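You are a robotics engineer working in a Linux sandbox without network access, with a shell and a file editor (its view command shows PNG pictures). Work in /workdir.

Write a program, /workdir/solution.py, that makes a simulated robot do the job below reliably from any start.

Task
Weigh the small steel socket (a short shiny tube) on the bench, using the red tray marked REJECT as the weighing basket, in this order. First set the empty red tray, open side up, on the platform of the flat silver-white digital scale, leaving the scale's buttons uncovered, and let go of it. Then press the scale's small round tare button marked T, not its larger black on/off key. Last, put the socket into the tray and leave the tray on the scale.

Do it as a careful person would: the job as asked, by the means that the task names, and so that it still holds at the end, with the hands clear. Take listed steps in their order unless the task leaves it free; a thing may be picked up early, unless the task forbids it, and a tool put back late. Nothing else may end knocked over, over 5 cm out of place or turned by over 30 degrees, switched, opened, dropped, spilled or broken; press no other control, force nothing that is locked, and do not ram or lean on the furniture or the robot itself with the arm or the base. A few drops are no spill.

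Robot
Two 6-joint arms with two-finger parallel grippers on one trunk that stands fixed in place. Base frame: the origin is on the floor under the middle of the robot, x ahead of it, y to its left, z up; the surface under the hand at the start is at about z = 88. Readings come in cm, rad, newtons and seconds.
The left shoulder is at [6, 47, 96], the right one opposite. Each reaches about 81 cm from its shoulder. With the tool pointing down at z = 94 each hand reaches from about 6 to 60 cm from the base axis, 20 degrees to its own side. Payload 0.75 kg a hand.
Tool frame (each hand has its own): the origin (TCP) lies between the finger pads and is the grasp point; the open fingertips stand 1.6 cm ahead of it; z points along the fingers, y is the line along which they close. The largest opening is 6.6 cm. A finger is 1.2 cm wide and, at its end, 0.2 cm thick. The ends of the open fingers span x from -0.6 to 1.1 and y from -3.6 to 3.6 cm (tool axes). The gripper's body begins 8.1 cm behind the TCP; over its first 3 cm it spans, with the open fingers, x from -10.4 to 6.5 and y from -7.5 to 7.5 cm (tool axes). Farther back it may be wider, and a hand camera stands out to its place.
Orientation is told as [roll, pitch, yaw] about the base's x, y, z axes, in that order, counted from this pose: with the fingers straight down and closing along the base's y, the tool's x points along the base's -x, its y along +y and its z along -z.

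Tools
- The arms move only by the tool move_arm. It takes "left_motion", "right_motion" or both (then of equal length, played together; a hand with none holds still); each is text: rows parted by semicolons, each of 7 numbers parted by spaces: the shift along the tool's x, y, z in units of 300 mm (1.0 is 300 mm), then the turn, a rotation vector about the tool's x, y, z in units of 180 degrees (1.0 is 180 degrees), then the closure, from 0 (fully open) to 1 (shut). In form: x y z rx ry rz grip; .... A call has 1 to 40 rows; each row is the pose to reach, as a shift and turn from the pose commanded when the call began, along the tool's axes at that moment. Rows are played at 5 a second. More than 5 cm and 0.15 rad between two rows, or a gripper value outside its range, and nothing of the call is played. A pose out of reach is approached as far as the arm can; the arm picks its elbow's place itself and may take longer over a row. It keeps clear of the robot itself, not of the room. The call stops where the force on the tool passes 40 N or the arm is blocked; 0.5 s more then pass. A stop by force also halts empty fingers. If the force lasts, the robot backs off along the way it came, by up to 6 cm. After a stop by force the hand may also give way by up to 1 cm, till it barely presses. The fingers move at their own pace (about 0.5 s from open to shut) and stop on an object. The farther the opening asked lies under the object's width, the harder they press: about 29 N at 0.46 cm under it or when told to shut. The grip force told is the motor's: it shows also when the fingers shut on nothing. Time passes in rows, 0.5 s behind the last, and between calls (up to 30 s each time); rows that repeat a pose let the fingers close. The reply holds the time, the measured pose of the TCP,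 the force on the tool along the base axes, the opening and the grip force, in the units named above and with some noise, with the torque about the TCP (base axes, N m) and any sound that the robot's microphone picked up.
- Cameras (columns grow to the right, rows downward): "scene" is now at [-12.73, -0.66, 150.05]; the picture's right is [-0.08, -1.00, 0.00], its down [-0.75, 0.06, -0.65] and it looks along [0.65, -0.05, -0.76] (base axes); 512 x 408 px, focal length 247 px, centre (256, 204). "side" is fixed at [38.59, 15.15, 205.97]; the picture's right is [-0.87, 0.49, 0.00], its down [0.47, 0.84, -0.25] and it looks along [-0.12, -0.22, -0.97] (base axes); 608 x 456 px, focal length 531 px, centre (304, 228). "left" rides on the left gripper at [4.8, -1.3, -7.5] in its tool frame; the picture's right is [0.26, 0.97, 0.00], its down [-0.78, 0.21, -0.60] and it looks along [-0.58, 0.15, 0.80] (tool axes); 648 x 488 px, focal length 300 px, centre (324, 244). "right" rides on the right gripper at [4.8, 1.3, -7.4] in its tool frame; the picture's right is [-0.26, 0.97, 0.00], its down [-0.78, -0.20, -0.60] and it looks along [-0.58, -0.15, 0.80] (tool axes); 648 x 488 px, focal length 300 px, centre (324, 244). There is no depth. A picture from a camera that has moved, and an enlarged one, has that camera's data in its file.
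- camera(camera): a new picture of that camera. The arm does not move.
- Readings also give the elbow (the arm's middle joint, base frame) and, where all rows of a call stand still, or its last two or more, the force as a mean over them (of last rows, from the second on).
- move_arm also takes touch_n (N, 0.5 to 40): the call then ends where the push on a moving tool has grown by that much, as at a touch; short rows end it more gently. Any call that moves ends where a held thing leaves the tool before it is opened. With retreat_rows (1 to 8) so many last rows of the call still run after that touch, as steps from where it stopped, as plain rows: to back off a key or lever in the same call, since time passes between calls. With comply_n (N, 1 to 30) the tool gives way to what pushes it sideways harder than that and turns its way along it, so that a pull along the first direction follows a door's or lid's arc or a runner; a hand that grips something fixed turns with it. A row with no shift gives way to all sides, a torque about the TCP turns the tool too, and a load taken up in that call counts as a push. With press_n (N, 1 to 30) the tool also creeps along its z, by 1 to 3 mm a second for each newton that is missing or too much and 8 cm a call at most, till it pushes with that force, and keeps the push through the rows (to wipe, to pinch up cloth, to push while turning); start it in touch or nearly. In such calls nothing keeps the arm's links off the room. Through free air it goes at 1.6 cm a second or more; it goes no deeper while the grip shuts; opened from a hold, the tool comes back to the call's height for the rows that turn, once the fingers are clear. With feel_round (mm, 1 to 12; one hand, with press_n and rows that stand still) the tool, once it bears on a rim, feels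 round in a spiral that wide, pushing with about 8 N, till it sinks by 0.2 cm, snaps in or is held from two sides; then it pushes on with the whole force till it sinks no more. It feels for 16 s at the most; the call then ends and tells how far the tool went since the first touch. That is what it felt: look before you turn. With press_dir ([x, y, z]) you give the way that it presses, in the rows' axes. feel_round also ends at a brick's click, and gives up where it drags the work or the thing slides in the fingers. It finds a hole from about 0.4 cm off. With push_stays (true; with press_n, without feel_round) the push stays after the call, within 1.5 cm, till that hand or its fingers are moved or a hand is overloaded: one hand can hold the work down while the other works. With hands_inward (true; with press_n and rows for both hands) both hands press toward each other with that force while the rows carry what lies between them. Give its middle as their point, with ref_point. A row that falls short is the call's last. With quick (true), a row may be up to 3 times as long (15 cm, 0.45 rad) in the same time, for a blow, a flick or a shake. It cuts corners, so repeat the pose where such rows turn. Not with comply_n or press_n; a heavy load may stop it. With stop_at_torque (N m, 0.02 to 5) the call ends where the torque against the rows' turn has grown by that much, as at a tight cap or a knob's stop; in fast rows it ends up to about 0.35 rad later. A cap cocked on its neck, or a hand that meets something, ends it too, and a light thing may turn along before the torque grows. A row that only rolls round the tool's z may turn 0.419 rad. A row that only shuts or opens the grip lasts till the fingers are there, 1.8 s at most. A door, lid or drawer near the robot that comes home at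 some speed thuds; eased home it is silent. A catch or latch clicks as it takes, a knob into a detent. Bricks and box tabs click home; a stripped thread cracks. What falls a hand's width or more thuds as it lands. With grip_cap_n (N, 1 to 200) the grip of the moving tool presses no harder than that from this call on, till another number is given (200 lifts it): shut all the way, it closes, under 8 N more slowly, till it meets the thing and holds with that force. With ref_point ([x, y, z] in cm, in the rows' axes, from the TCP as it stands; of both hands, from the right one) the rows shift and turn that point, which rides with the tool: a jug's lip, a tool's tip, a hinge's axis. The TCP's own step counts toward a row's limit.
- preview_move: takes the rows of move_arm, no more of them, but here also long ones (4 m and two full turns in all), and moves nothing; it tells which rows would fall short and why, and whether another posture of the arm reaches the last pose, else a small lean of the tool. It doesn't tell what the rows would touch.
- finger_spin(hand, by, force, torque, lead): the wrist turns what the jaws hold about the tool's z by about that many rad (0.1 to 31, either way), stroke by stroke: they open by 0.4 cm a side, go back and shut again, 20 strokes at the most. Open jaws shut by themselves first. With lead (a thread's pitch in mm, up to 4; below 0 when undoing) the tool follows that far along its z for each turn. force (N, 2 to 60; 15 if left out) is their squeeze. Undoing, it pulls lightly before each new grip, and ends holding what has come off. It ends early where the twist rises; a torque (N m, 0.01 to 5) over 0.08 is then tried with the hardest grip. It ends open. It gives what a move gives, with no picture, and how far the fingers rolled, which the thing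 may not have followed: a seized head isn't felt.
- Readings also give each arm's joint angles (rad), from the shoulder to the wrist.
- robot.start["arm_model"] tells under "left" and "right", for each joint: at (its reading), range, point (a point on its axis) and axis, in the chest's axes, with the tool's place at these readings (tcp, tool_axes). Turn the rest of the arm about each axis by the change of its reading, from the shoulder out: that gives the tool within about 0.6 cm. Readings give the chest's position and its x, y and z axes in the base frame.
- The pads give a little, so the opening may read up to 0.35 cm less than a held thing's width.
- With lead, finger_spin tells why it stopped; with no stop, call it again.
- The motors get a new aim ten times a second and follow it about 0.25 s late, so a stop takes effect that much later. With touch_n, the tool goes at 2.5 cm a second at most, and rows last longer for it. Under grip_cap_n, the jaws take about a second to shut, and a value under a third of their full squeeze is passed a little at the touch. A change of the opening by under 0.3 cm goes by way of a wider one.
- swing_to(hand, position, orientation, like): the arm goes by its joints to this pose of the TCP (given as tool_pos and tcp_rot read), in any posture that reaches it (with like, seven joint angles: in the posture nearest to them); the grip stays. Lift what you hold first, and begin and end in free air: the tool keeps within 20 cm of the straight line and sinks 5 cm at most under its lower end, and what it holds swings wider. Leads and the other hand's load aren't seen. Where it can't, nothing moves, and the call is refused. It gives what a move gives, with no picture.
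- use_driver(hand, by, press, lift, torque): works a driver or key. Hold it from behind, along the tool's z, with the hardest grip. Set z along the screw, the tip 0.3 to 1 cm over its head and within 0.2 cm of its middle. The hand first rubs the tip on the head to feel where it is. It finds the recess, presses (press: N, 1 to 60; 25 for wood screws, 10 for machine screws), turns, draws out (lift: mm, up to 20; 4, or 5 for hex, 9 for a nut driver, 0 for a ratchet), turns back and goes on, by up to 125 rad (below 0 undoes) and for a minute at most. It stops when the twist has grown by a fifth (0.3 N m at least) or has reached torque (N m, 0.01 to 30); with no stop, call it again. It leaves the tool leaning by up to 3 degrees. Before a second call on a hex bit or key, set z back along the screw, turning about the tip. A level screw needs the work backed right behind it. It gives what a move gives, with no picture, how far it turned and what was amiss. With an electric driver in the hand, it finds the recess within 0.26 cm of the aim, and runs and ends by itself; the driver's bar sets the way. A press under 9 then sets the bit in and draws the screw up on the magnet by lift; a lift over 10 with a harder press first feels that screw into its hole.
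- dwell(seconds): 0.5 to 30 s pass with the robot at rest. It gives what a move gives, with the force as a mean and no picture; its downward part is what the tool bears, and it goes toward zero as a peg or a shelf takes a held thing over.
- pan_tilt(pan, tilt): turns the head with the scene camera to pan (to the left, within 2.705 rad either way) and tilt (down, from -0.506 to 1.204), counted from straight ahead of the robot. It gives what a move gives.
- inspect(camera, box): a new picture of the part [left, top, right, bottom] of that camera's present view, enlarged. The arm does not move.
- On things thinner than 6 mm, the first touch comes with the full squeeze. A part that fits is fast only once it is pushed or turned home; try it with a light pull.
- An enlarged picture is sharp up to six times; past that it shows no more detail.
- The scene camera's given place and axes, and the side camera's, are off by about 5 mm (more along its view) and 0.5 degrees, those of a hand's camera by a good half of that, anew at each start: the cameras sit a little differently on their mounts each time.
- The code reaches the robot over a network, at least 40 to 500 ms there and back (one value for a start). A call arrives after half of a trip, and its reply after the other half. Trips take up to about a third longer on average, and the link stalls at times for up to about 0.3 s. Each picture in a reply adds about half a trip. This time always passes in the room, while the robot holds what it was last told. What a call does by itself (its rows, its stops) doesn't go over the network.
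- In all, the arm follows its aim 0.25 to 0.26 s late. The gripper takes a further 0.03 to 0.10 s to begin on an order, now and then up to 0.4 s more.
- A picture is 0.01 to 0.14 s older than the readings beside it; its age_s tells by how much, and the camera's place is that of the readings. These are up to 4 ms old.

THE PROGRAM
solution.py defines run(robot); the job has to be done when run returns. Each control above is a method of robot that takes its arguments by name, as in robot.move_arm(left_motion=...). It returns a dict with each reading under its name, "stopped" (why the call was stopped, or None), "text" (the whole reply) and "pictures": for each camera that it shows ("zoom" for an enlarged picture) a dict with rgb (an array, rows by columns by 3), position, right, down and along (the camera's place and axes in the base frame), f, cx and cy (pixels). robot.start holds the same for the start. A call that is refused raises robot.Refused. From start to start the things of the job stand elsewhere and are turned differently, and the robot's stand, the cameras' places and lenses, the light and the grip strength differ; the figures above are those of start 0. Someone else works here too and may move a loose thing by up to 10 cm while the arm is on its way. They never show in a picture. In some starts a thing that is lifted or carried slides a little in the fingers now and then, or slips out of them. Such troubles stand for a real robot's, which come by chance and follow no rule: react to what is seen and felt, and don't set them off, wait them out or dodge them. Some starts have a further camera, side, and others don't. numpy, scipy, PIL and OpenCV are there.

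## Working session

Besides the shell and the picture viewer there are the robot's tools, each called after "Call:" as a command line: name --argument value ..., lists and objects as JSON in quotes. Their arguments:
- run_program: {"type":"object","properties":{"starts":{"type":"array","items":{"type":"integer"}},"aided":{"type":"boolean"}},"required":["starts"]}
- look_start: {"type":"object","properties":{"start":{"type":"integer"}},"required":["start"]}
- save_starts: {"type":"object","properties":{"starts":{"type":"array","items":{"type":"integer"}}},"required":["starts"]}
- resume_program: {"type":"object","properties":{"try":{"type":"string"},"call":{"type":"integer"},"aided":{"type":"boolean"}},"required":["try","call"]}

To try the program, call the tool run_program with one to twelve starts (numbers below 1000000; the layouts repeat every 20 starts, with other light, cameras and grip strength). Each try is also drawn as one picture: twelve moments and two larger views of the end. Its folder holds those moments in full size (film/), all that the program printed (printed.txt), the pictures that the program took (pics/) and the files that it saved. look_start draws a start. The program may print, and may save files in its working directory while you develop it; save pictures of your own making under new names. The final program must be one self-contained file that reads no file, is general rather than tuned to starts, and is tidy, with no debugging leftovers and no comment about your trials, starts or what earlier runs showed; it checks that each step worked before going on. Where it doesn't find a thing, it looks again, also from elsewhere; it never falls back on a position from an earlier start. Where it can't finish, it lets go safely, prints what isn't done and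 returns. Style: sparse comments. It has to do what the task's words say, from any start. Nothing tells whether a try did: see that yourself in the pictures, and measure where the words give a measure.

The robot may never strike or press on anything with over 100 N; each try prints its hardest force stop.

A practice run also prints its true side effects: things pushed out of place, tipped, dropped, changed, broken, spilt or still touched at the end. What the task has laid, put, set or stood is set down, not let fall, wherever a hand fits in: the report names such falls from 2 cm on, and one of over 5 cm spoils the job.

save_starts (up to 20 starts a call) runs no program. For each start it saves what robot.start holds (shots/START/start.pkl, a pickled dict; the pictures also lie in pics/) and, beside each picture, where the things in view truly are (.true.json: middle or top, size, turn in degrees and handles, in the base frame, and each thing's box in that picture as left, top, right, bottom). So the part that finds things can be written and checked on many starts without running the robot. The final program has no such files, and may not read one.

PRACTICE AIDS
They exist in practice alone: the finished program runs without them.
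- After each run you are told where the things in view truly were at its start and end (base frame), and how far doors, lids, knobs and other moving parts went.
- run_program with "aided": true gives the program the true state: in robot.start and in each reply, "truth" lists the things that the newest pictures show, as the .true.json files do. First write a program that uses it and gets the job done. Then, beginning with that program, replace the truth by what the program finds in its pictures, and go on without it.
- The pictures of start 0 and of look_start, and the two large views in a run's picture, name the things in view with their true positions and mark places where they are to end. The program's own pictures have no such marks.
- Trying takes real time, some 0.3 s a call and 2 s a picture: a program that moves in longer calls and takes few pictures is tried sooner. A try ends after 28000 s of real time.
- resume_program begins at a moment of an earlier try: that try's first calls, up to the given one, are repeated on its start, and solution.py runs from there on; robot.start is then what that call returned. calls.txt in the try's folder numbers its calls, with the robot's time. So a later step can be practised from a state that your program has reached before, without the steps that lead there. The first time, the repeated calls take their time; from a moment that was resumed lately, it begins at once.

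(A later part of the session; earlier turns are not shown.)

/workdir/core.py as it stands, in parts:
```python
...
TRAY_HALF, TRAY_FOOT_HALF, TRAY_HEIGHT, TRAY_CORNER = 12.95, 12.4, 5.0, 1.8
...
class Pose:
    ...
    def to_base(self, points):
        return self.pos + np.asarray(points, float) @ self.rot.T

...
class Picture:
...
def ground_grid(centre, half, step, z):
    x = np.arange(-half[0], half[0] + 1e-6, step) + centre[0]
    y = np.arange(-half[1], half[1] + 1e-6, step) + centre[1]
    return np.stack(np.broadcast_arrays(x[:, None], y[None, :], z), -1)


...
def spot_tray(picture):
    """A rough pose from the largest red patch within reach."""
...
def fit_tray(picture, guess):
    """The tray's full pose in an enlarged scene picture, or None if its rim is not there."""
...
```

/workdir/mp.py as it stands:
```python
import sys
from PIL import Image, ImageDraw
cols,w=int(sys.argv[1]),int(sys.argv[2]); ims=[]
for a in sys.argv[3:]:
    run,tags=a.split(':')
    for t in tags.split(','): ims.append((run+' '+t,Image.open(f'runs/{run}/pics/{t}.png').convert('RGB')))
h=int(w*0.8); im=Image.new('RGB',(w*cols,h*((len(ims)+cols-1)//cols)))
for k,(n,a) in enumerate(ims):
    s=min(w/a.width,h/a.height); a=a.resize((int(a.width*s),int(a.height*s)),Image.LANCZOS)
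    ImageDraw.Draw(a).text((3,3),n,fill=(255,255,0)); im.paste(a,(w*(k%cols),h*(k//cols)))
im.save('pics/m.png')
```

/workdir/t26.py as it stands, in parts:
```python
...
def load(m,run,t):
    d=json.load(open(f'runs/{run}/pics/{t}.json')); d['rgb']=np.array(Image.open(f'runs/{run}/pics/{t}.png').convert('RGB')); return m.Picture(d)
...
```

View /workdir/runs/026_start101/film.png

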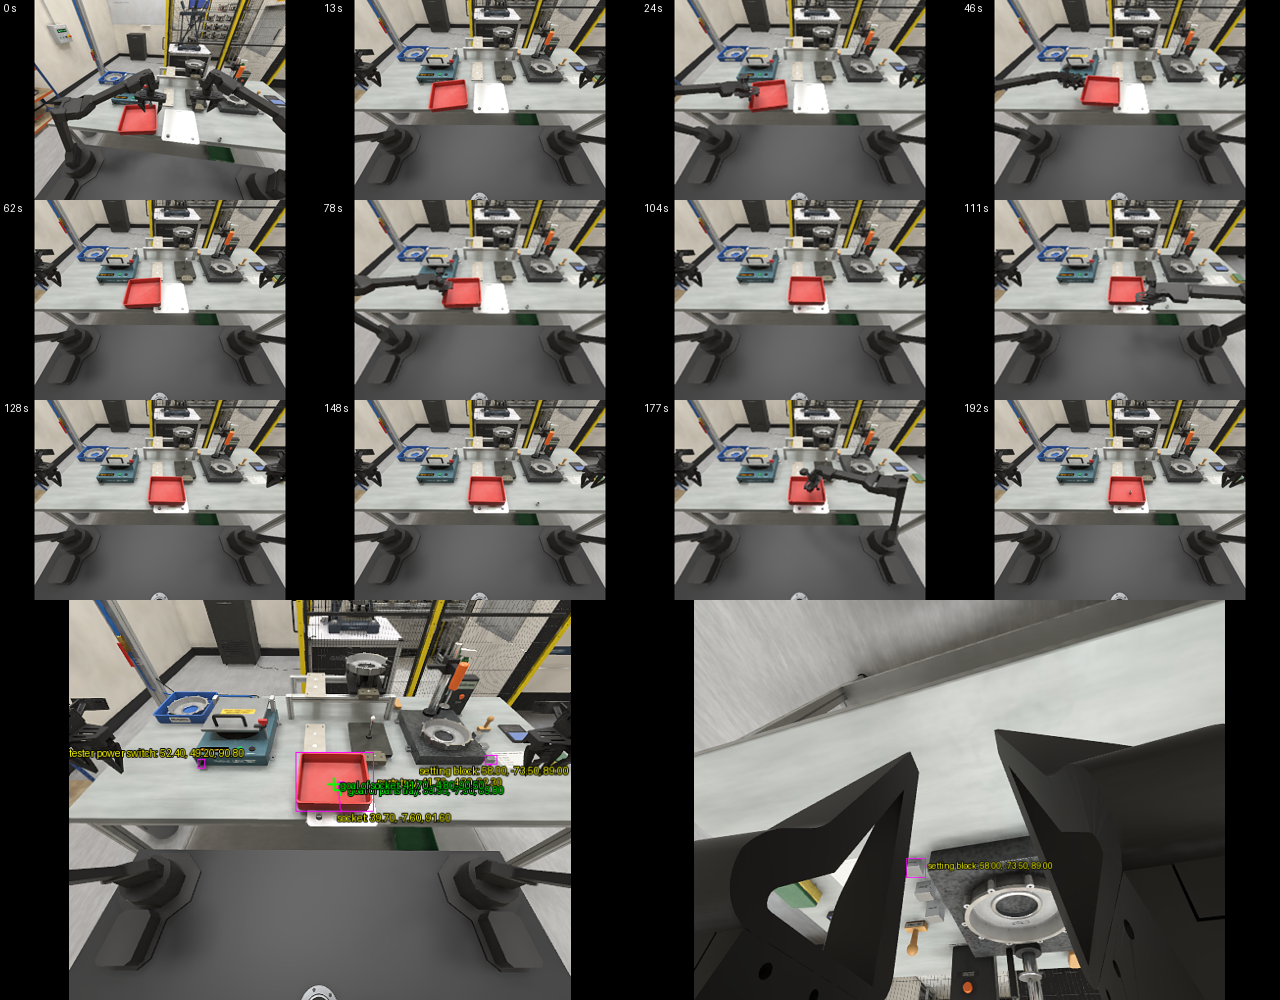

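View /workdir/runs/026_start104/film.png

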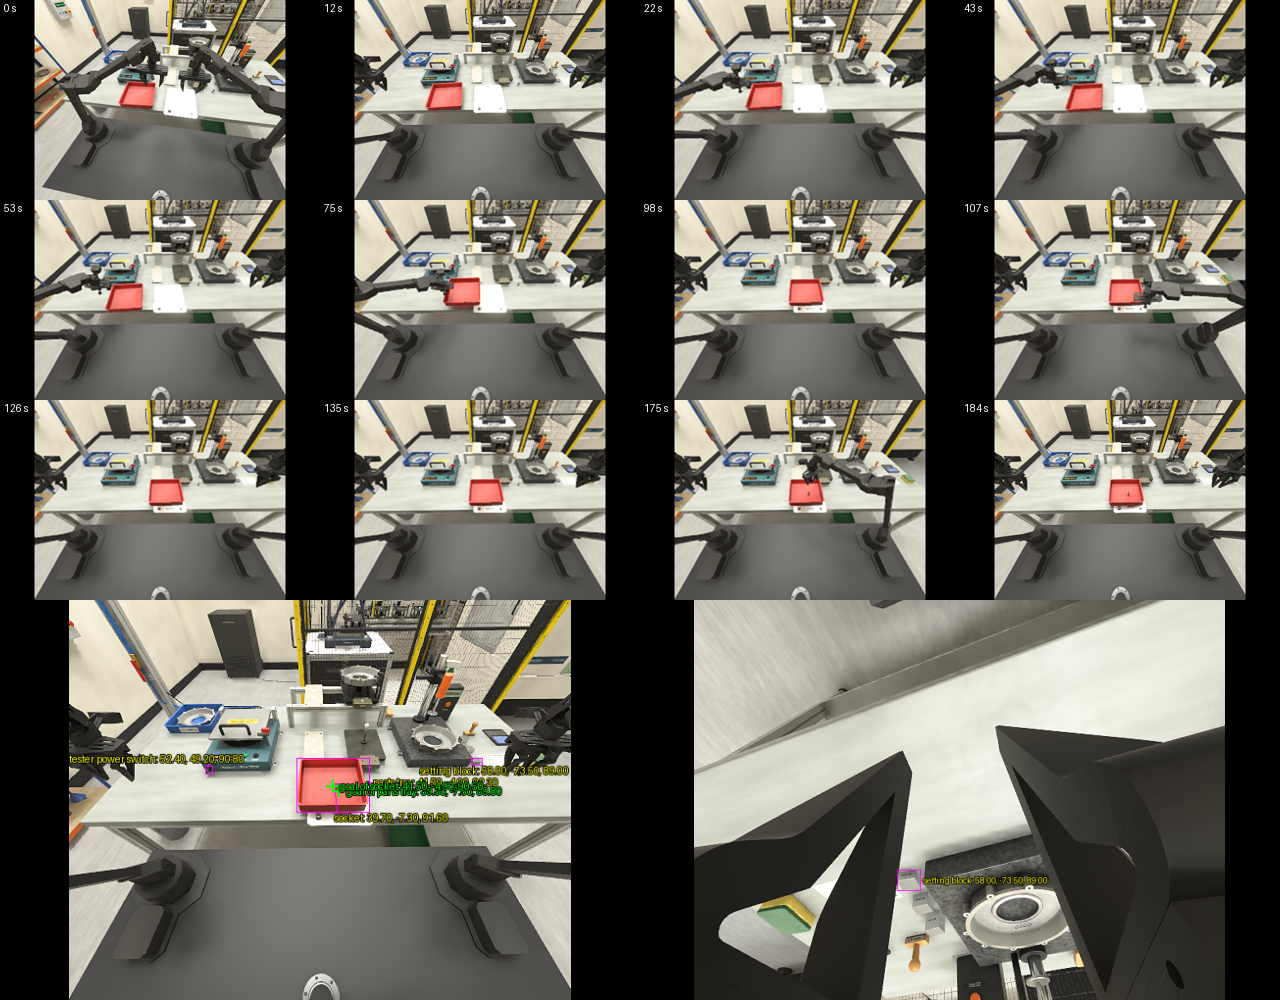

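```bash
cd /workdir; cat > t19.py <<'EOF'
import sys,json,glob,os
from core import *
from PIL import Image
for run in sys.argv[1:]:
    print(run)
    for f in sorted(glob.glob(f'runs/{run}/pics/*_zoom.json'))[:26]:
        d=json.load(open(f))
        if d['position'][2]<140: continue
        d['rgb']=np.array(Image.open(f[:-4]+'png').convert('RGB')); p=Picture(d)
        try: g=spot_tray(p); tr=g and fit_tray(p,g)
        except Exception: tr=None
        if tr:
            c=tr.to_base(ground_grid((0,0),(TRAY_FOOT_HALF,)*2,2*TRAY_FOOT_HALF,-TRAY_HEIGHT)).reshape(-1,3)
            print(' ',os.path.basename(f)[:3],np.round(tr.pos,1),'tilt %.1f'%np.degrees(tr.tilt),'foot z',np.round(c[:,2],1))
EOF
OMP_NUM_THREADS=1 python3 t19.py 026_start101 026_start104 026_start107; python3 mp.py 4 400 026_start101:035_zoom,038_zoom,041_zoom,043_zoom,048_zoom,053_zoom,060_zoom,080_zoom 026_start104:029_zoom,032_zoom,034_zoom,059_zoom 026_start101:132_right,135_right,151_right,154_right
```

```text
026_start101
  011 [39.  22.7 93.1] tilt 0.3 foot z [88.  88.2 88.1 88.2]
  013 [39.  22.7 93.1] tilt 0.4 foot z [88.  88.2 88.  88.2]
  018 [39.  22.7 93.1] tilt 0.4 foot z [88.  88.2 88.  88.2]
  022 [38.9 22.7 93.1] tilt 0.4 foot z [88.  88.2 88.  88.2]
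  025 [39.  22.7 93.1] tilt 0.3 foot z [88.  88.2 88.1 88.2]
  028 [39.  22.7 93.1] tilt 0.4 foot z [88.  88.2 88.  88.2]
  031 [37.6 22.5 93.4] tilt 1.6 foot z [88.2 88.8 88.  88.7]
  033 [37.9 22.5 96.4] tilt 3.7 foot z [90.5 92.1 90.7 92.3]
  035 [38.1 22.5 97.4] tilt 2.2 foot z [91.9 92.8 92.  92.9]
  038 [40.3 13.1 96.2] tilt 5.6 foot z [89.9 92.3 90.2 92.6]
  041 [40.6 12.6 96. ] tilt 5.1 foot z [89.9 92.1 89.8 92. ]
  043 [40.6 12.6 96. ] tilt 5.1 foot z [90.  92.1 89.8 92. ]
  045 [40.6 12.6 96.2] tilt 6.1 foot z [89.9 92.6 89.9 92.5]
  048 [40.7 12.7 96.1] tilt 5.7 foot z [89.9 92.4 89.9 92.3]
  050 [40.5 12.9 95.5] tilt 2.7 foot z [89.9 91.1 89.9 91. ]
  053 [40.6 13.  94.8] tilt 0.8 foot z [90.  89.7 89.9 89.6]
  060 [40.6 12.2 94.2] tilt 4.9 foot z [90.3 88.2 90.3 88.2]
  066 [40.7 12.2 94.2] tilt 4.8 foot z [90.2 88.1 90.2 88.1]
  069 [40.7 12.2 94.2] tilt 4.9 foot z [90.3 88.2 90.2 88.1]
  073 [40.7 12.2 94.2] tilt 4.8 foot z [90.2 88.1 90.2 88.1]
  075 [40.7 12.1 94.2] tilt 4.9 foot z [90.3 88.2 90.2 88.1]
  078 [40.1 12.4 95.2] tilt 1.1 foot z [90.1 90.5 89.8 90.2]
  080 [39.8 12.  97. ] tilt 2.1 foot z [91.6 92.5 91.5 92.4]
  083 [42.3 -4.8 97.9] tilt 1.3 foot z [92.7 92.5 93.2 93. ]
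026_start104
  012 [39.2 27.  92.2] tilt 0.6 foot z [87.4 87.3 87.1 87.1]
  014 [39.2 27.  92.2] tilt 0.7 foot z [87.4 87.3 87.1 87. ]
  020 [39.2 27.  92.2] tilt 0.7 foot z [87.4 87.3 87.1 87. ]
  023 [39.2 27.  92.2] tilt 0.7 foot z [87.4 87.3 87.1 87.1]
  027 [39.2 27.  92.2] tilt 0.7 foot z [87.4 87.3 87.1 87. ]
  029 [39.2 26.3 92.2] tilt 0.7 foot z [87.4 87.3 87.1 87.1]
  032 [37.8 26.5 95. ] tilt 1.4 foot z [90.2 90.5 89.6 89.9]
  034 [37.7 26.5 92.3] tilt 0.7 foot z [87.4 87.3 87.2 87.1]
  041 [37.7 26.5 92.3] tilt 0.7 foot z [87.5 87.4 87.2 87.1]
  047 [37.7 26.5 92.3] tilt 0.7 foot z [87.5 87.4 87.2 87.1]
  050 [37.7 26.5 92.3] tilt 0.7 foot z [87.5 87.4 87.2 87.1]
  054 [37.7 26.5 92.2] tilt 0.7 foot z [87.4 87.3 87.2 87.1]
  056 [37.7 25.8 92.3] tilt 0.6 foot z [87.4 87.3 87.2 87.1]
  059 [36.3 25.9 95.2] tilt 1.7 foot z [90.5 90.6 89.8 89.9]
  061 [36.3 26.  96.4] tilt 0.8 foot z [91.5 91.6 91.2 91.3]
  064 [39.9 12.7 96.8] tilt 1.7 foot z [92.  91.3 92.3 91.6]
  067 [42.1 -4.7 95.8] tilt 0.3 foot z [90.9 90.8 90.9 90.7]
  070 [42.  -4.7 95.6] tilt 0.7 foot z [90.8 90.6 90.6 90.4]
  073 [41.6 -4.6 94.3] tilt 1.3 foot z [89.7 89.2 89.4 88.9]
  081 [41.6 -4.6 94.2] tilt 0.9 foot z [89.5 89.3 89.2 89. ]
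  083 [41.6 -4.6 94.2] tilt 0.8 foot z [89.5 89.3 89.2 89. ]
026_start107
  012 [33.2 23.3 93.1] tilt 0.3 foot z [88.  88.1 88.1 88.2]
  014 [33.2 23.3 93.1] tilt 0.3 foot z [88.  88.1 88.1 88.2]
  019 [33.2 23.3 93.1] tilt 0.3 foot z [88.  88.1 88.1 88.2]
  023 [33.2 23.3 93.1] tilt 0.3 foot z [88.  88.1 88.1 88.2]
  027 [33.2 23.3 93.1] tilt 0.2 foot z [88.  88.1 88.1 88.2]
  029 [33.3 22.9 93.1] tilt 0.3 foot z [88.  88.  88.1 88.1]
  032 [31.9 23.2 96.3] tilt 0.8 foot z [91.5 91.4 91.1 91.1]
  035 [34.9  7.2 96. ] tilt 4.1 foot z [89.9 91.6 90.4 92.1]
  037 [35.   6.9 96.2] tilt 1.6 foot z [91.  91.7 90.8 91.5]
  039 [35.   6.9 97.2] tilt 0.3 foot z [92.1 92.3 92.2 92.3]
  042 [36.1 -9.5 97.7] tilt 1.6 foot z [92.7 92.2 93.2 92.7]
  045 [36.  -9.7 95.8] tilt 0.1 foot z [90.8 90.8 90.8 90.8]
  048 [36.2 -9.9 95.1] tilt 0.5 foot z [90.  89.9 90.2 90.1]
  056 [36.2 -9.8 94.9] tilt 0.0 foot z [89.9 89.9 89.9 89.9]
  058 [36.2 -9.8 94.9] tilt 0.1 foot z [89.9 89.9 89.9 89.9]
  080 [36.2 -9.8 94.9] tilt 0.1 foot z [89.9 89.9 89.9 89.9]
  082 [36.2 -9.8 94.9] tilt 0.1 foot z [89.9 89.9 89.9 89.9]
```

View /workdir/pics/m.png

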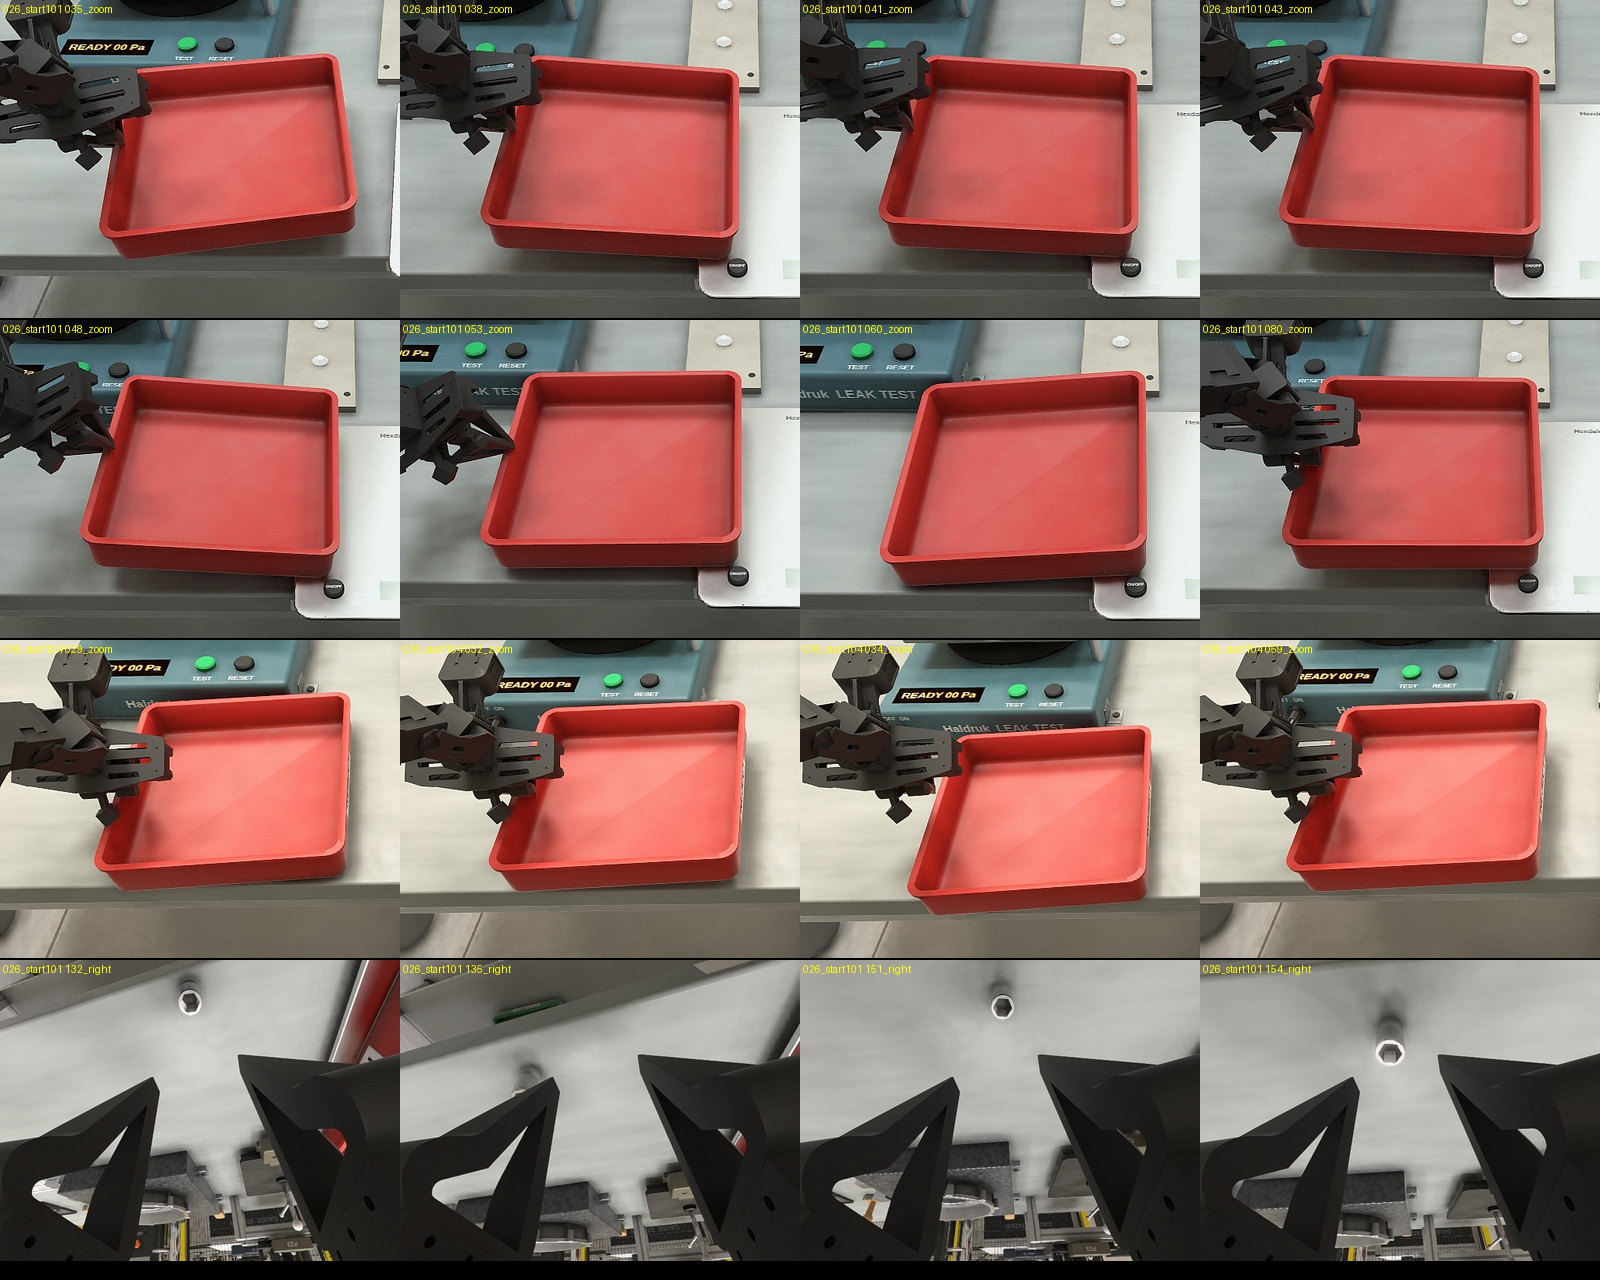

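```bash
cd /workdir; OMP_NUM_THREADS=1 python3 t19.py $(cd runs; ls -d 025_* 026_*) | awk '/^0/{r=$1} /tilt/{for(i=1;i<=NF;i++) if($i=="tilt" && $(i+1)>2.5) print r, $0}'; args=""; for k in $(seq 100 107); do t=$(ls runs/026_start$k/pics | grep '_zoom.png' | tail -2 | head -1 | sed 's/.png//'); args="$args 026_start$k:$t"; done; ls runs/025_start96/pics runs/025_start97/pics | grep -E '^0(1[5-9]|2[0-3]).*png' | tr '\n' ' '; python3 mp.py 4 400 $args 025_start96:018_zoom,022_zoom 025_start97:018_zoom,022_zoom; python3 -m py_compile solution.py && md5sum solution.py runs/026_start107/solution.py runs/025_start88/solution.py
```

```text
025_start89   032 [36.3 14.1 96.1] tilt 2.6 foot z [91.8 90.8 91.4 90.4]
025_start89   046 [ 41.7 -15.5  95. ] tilt 3.3 foot z [90.7 89.3 90.7 89.3]
025_start90   030 [33.5 22.4 94.4] tilt 4.4 foot z [88.6 90.5 88.4 90.3]
025_start90   035 [35.  11.9 97.1] tilt 3.5 foot z [92.8 91.3 92.9 91.4]
025_start93   031 [39.5 17.6 95.1] tilt 3.1 foot z [91.  89.7 90.5 89.2]
025_start96   045 [33.4 23.1 93.7] tilt 5.8 foot z [87.3 89.7 87.7 90.2]
025_start98   035 [40.3 12.7 98.2] tilt 3.9 foot z [92.8 92.1 94.4 93.7]
025_start99   030 [36.3 22.8 93.8] tilt 3.4 foot z [88.1 89.6 88.1 89.6]
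025_start99   035 [40.6  7.5 97. ] tilt 2.9 foot z [91.9 91.1 92.8 92. ]
026_start100   030 [35.2 20.2 94.7] tilt 3.3 foot z [89.  90.4 89.  90.4]
026_start100   036 [36.2  2.1 97.4] tilt 3.3 foot z [91.8 91.6 93.3 93. ]
026_start101   033 [37.9 22.5 96.4] tilt 3.7 foot z [90.5 92.1 90.7 92.3]
026_start101   038 [40.3 13.1 96.2] tilt 5.6 foot z [89.9 92.3 90.2 92.6]
026_start101   041 [40.6 12.6 96. ] tilt 5.1 foot z [89.9 92.1 89.8 92. ]
026_start101   043 [40.6 12.6 96. ] tilt 5.1 foot z [90.  92.1 89.8 92. ]
026_start101   045 [40.6 12.6 96.2] tilt 6.1 foot z [89.9 92.6 89.9 92.5]
026_start101   048 [40.7 12.7 96.1] tilt 5.7 foot z [89.9 92.4 89.9 92.3]
026_start101   050 [40.5 12.9 95.5] tilt 2.7 foot z [89.9 91.1 89.9 91. ]
026_start101   060 [40.6 12.2 94.2] tilt 4.9 foot z [90.3 88.2 90.3 88.2]
026_start101   066 [40.7 12.2 94.2] tilt 4.8 foot z [90.2 88.1 90.2 88.1]
026_start101   069 [40.7 12.2 94.2] tilt 4.9 foot z [90.3 88.2 90.2 88.1]
026_start101   073 [40.7 12.2 94.2] tilt 4.8 foot z [90.2 88.1 90.2 88.1]
026_start101   075 [40.7 12.1 94.2] tilt 4.9 foot z [90.3 88.2 90.2 88.1]
026_start103   031 [39.3 14.5 93.6] tilt 2.7 foot z [88.1 89.3 87.9 89.1]
026_start103   044 [ 42.7 -10.2  94.5] tilt 4.2 foot z [90.3 88.6 90.4 88.6]
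026_start105   031 [36.2 16.5 93.8] tilt 3.7 foot z [88.1 89.7 87.9 89.5]
026_start106   045 [47.3 -4.9 95.2] tilt 2.9 foot z [90.8 89.6 90.8 89.6]
026_start107   035 [34.9  7.2 96. ] tilt 4.1 foot z [89.9 91.6 90.4 92.1]
015_zoom.png 018_zoom.png 019_left.png 022_zoom.png 015_zoom.png 018_zoom.png 019_left.png 022_zoom.png 79eb2cb4ae8a3c20263b3920dc6ba0e3  solution.py
79eb2cb4ae8a3c20263b3920dc6ba0e3  runs/026_start107/solution.py
79eb2cb4ae8a3c20263b3920dc6ba0e3  runs/025_start88/solution.py
```

View /workdir/pics/m.png

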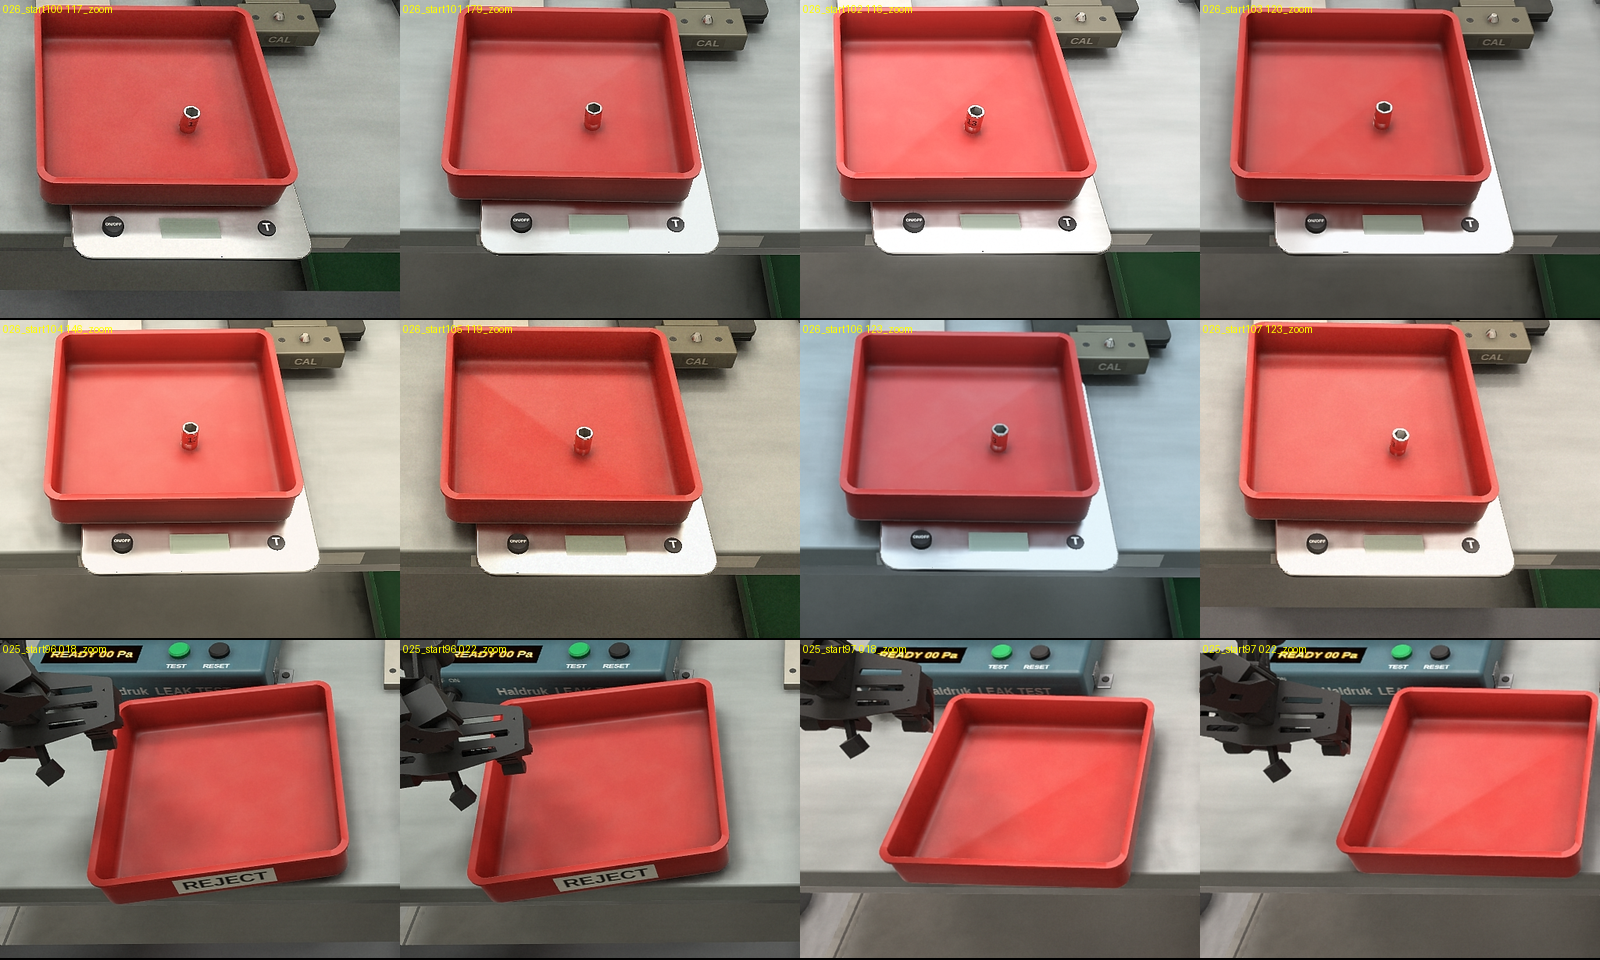

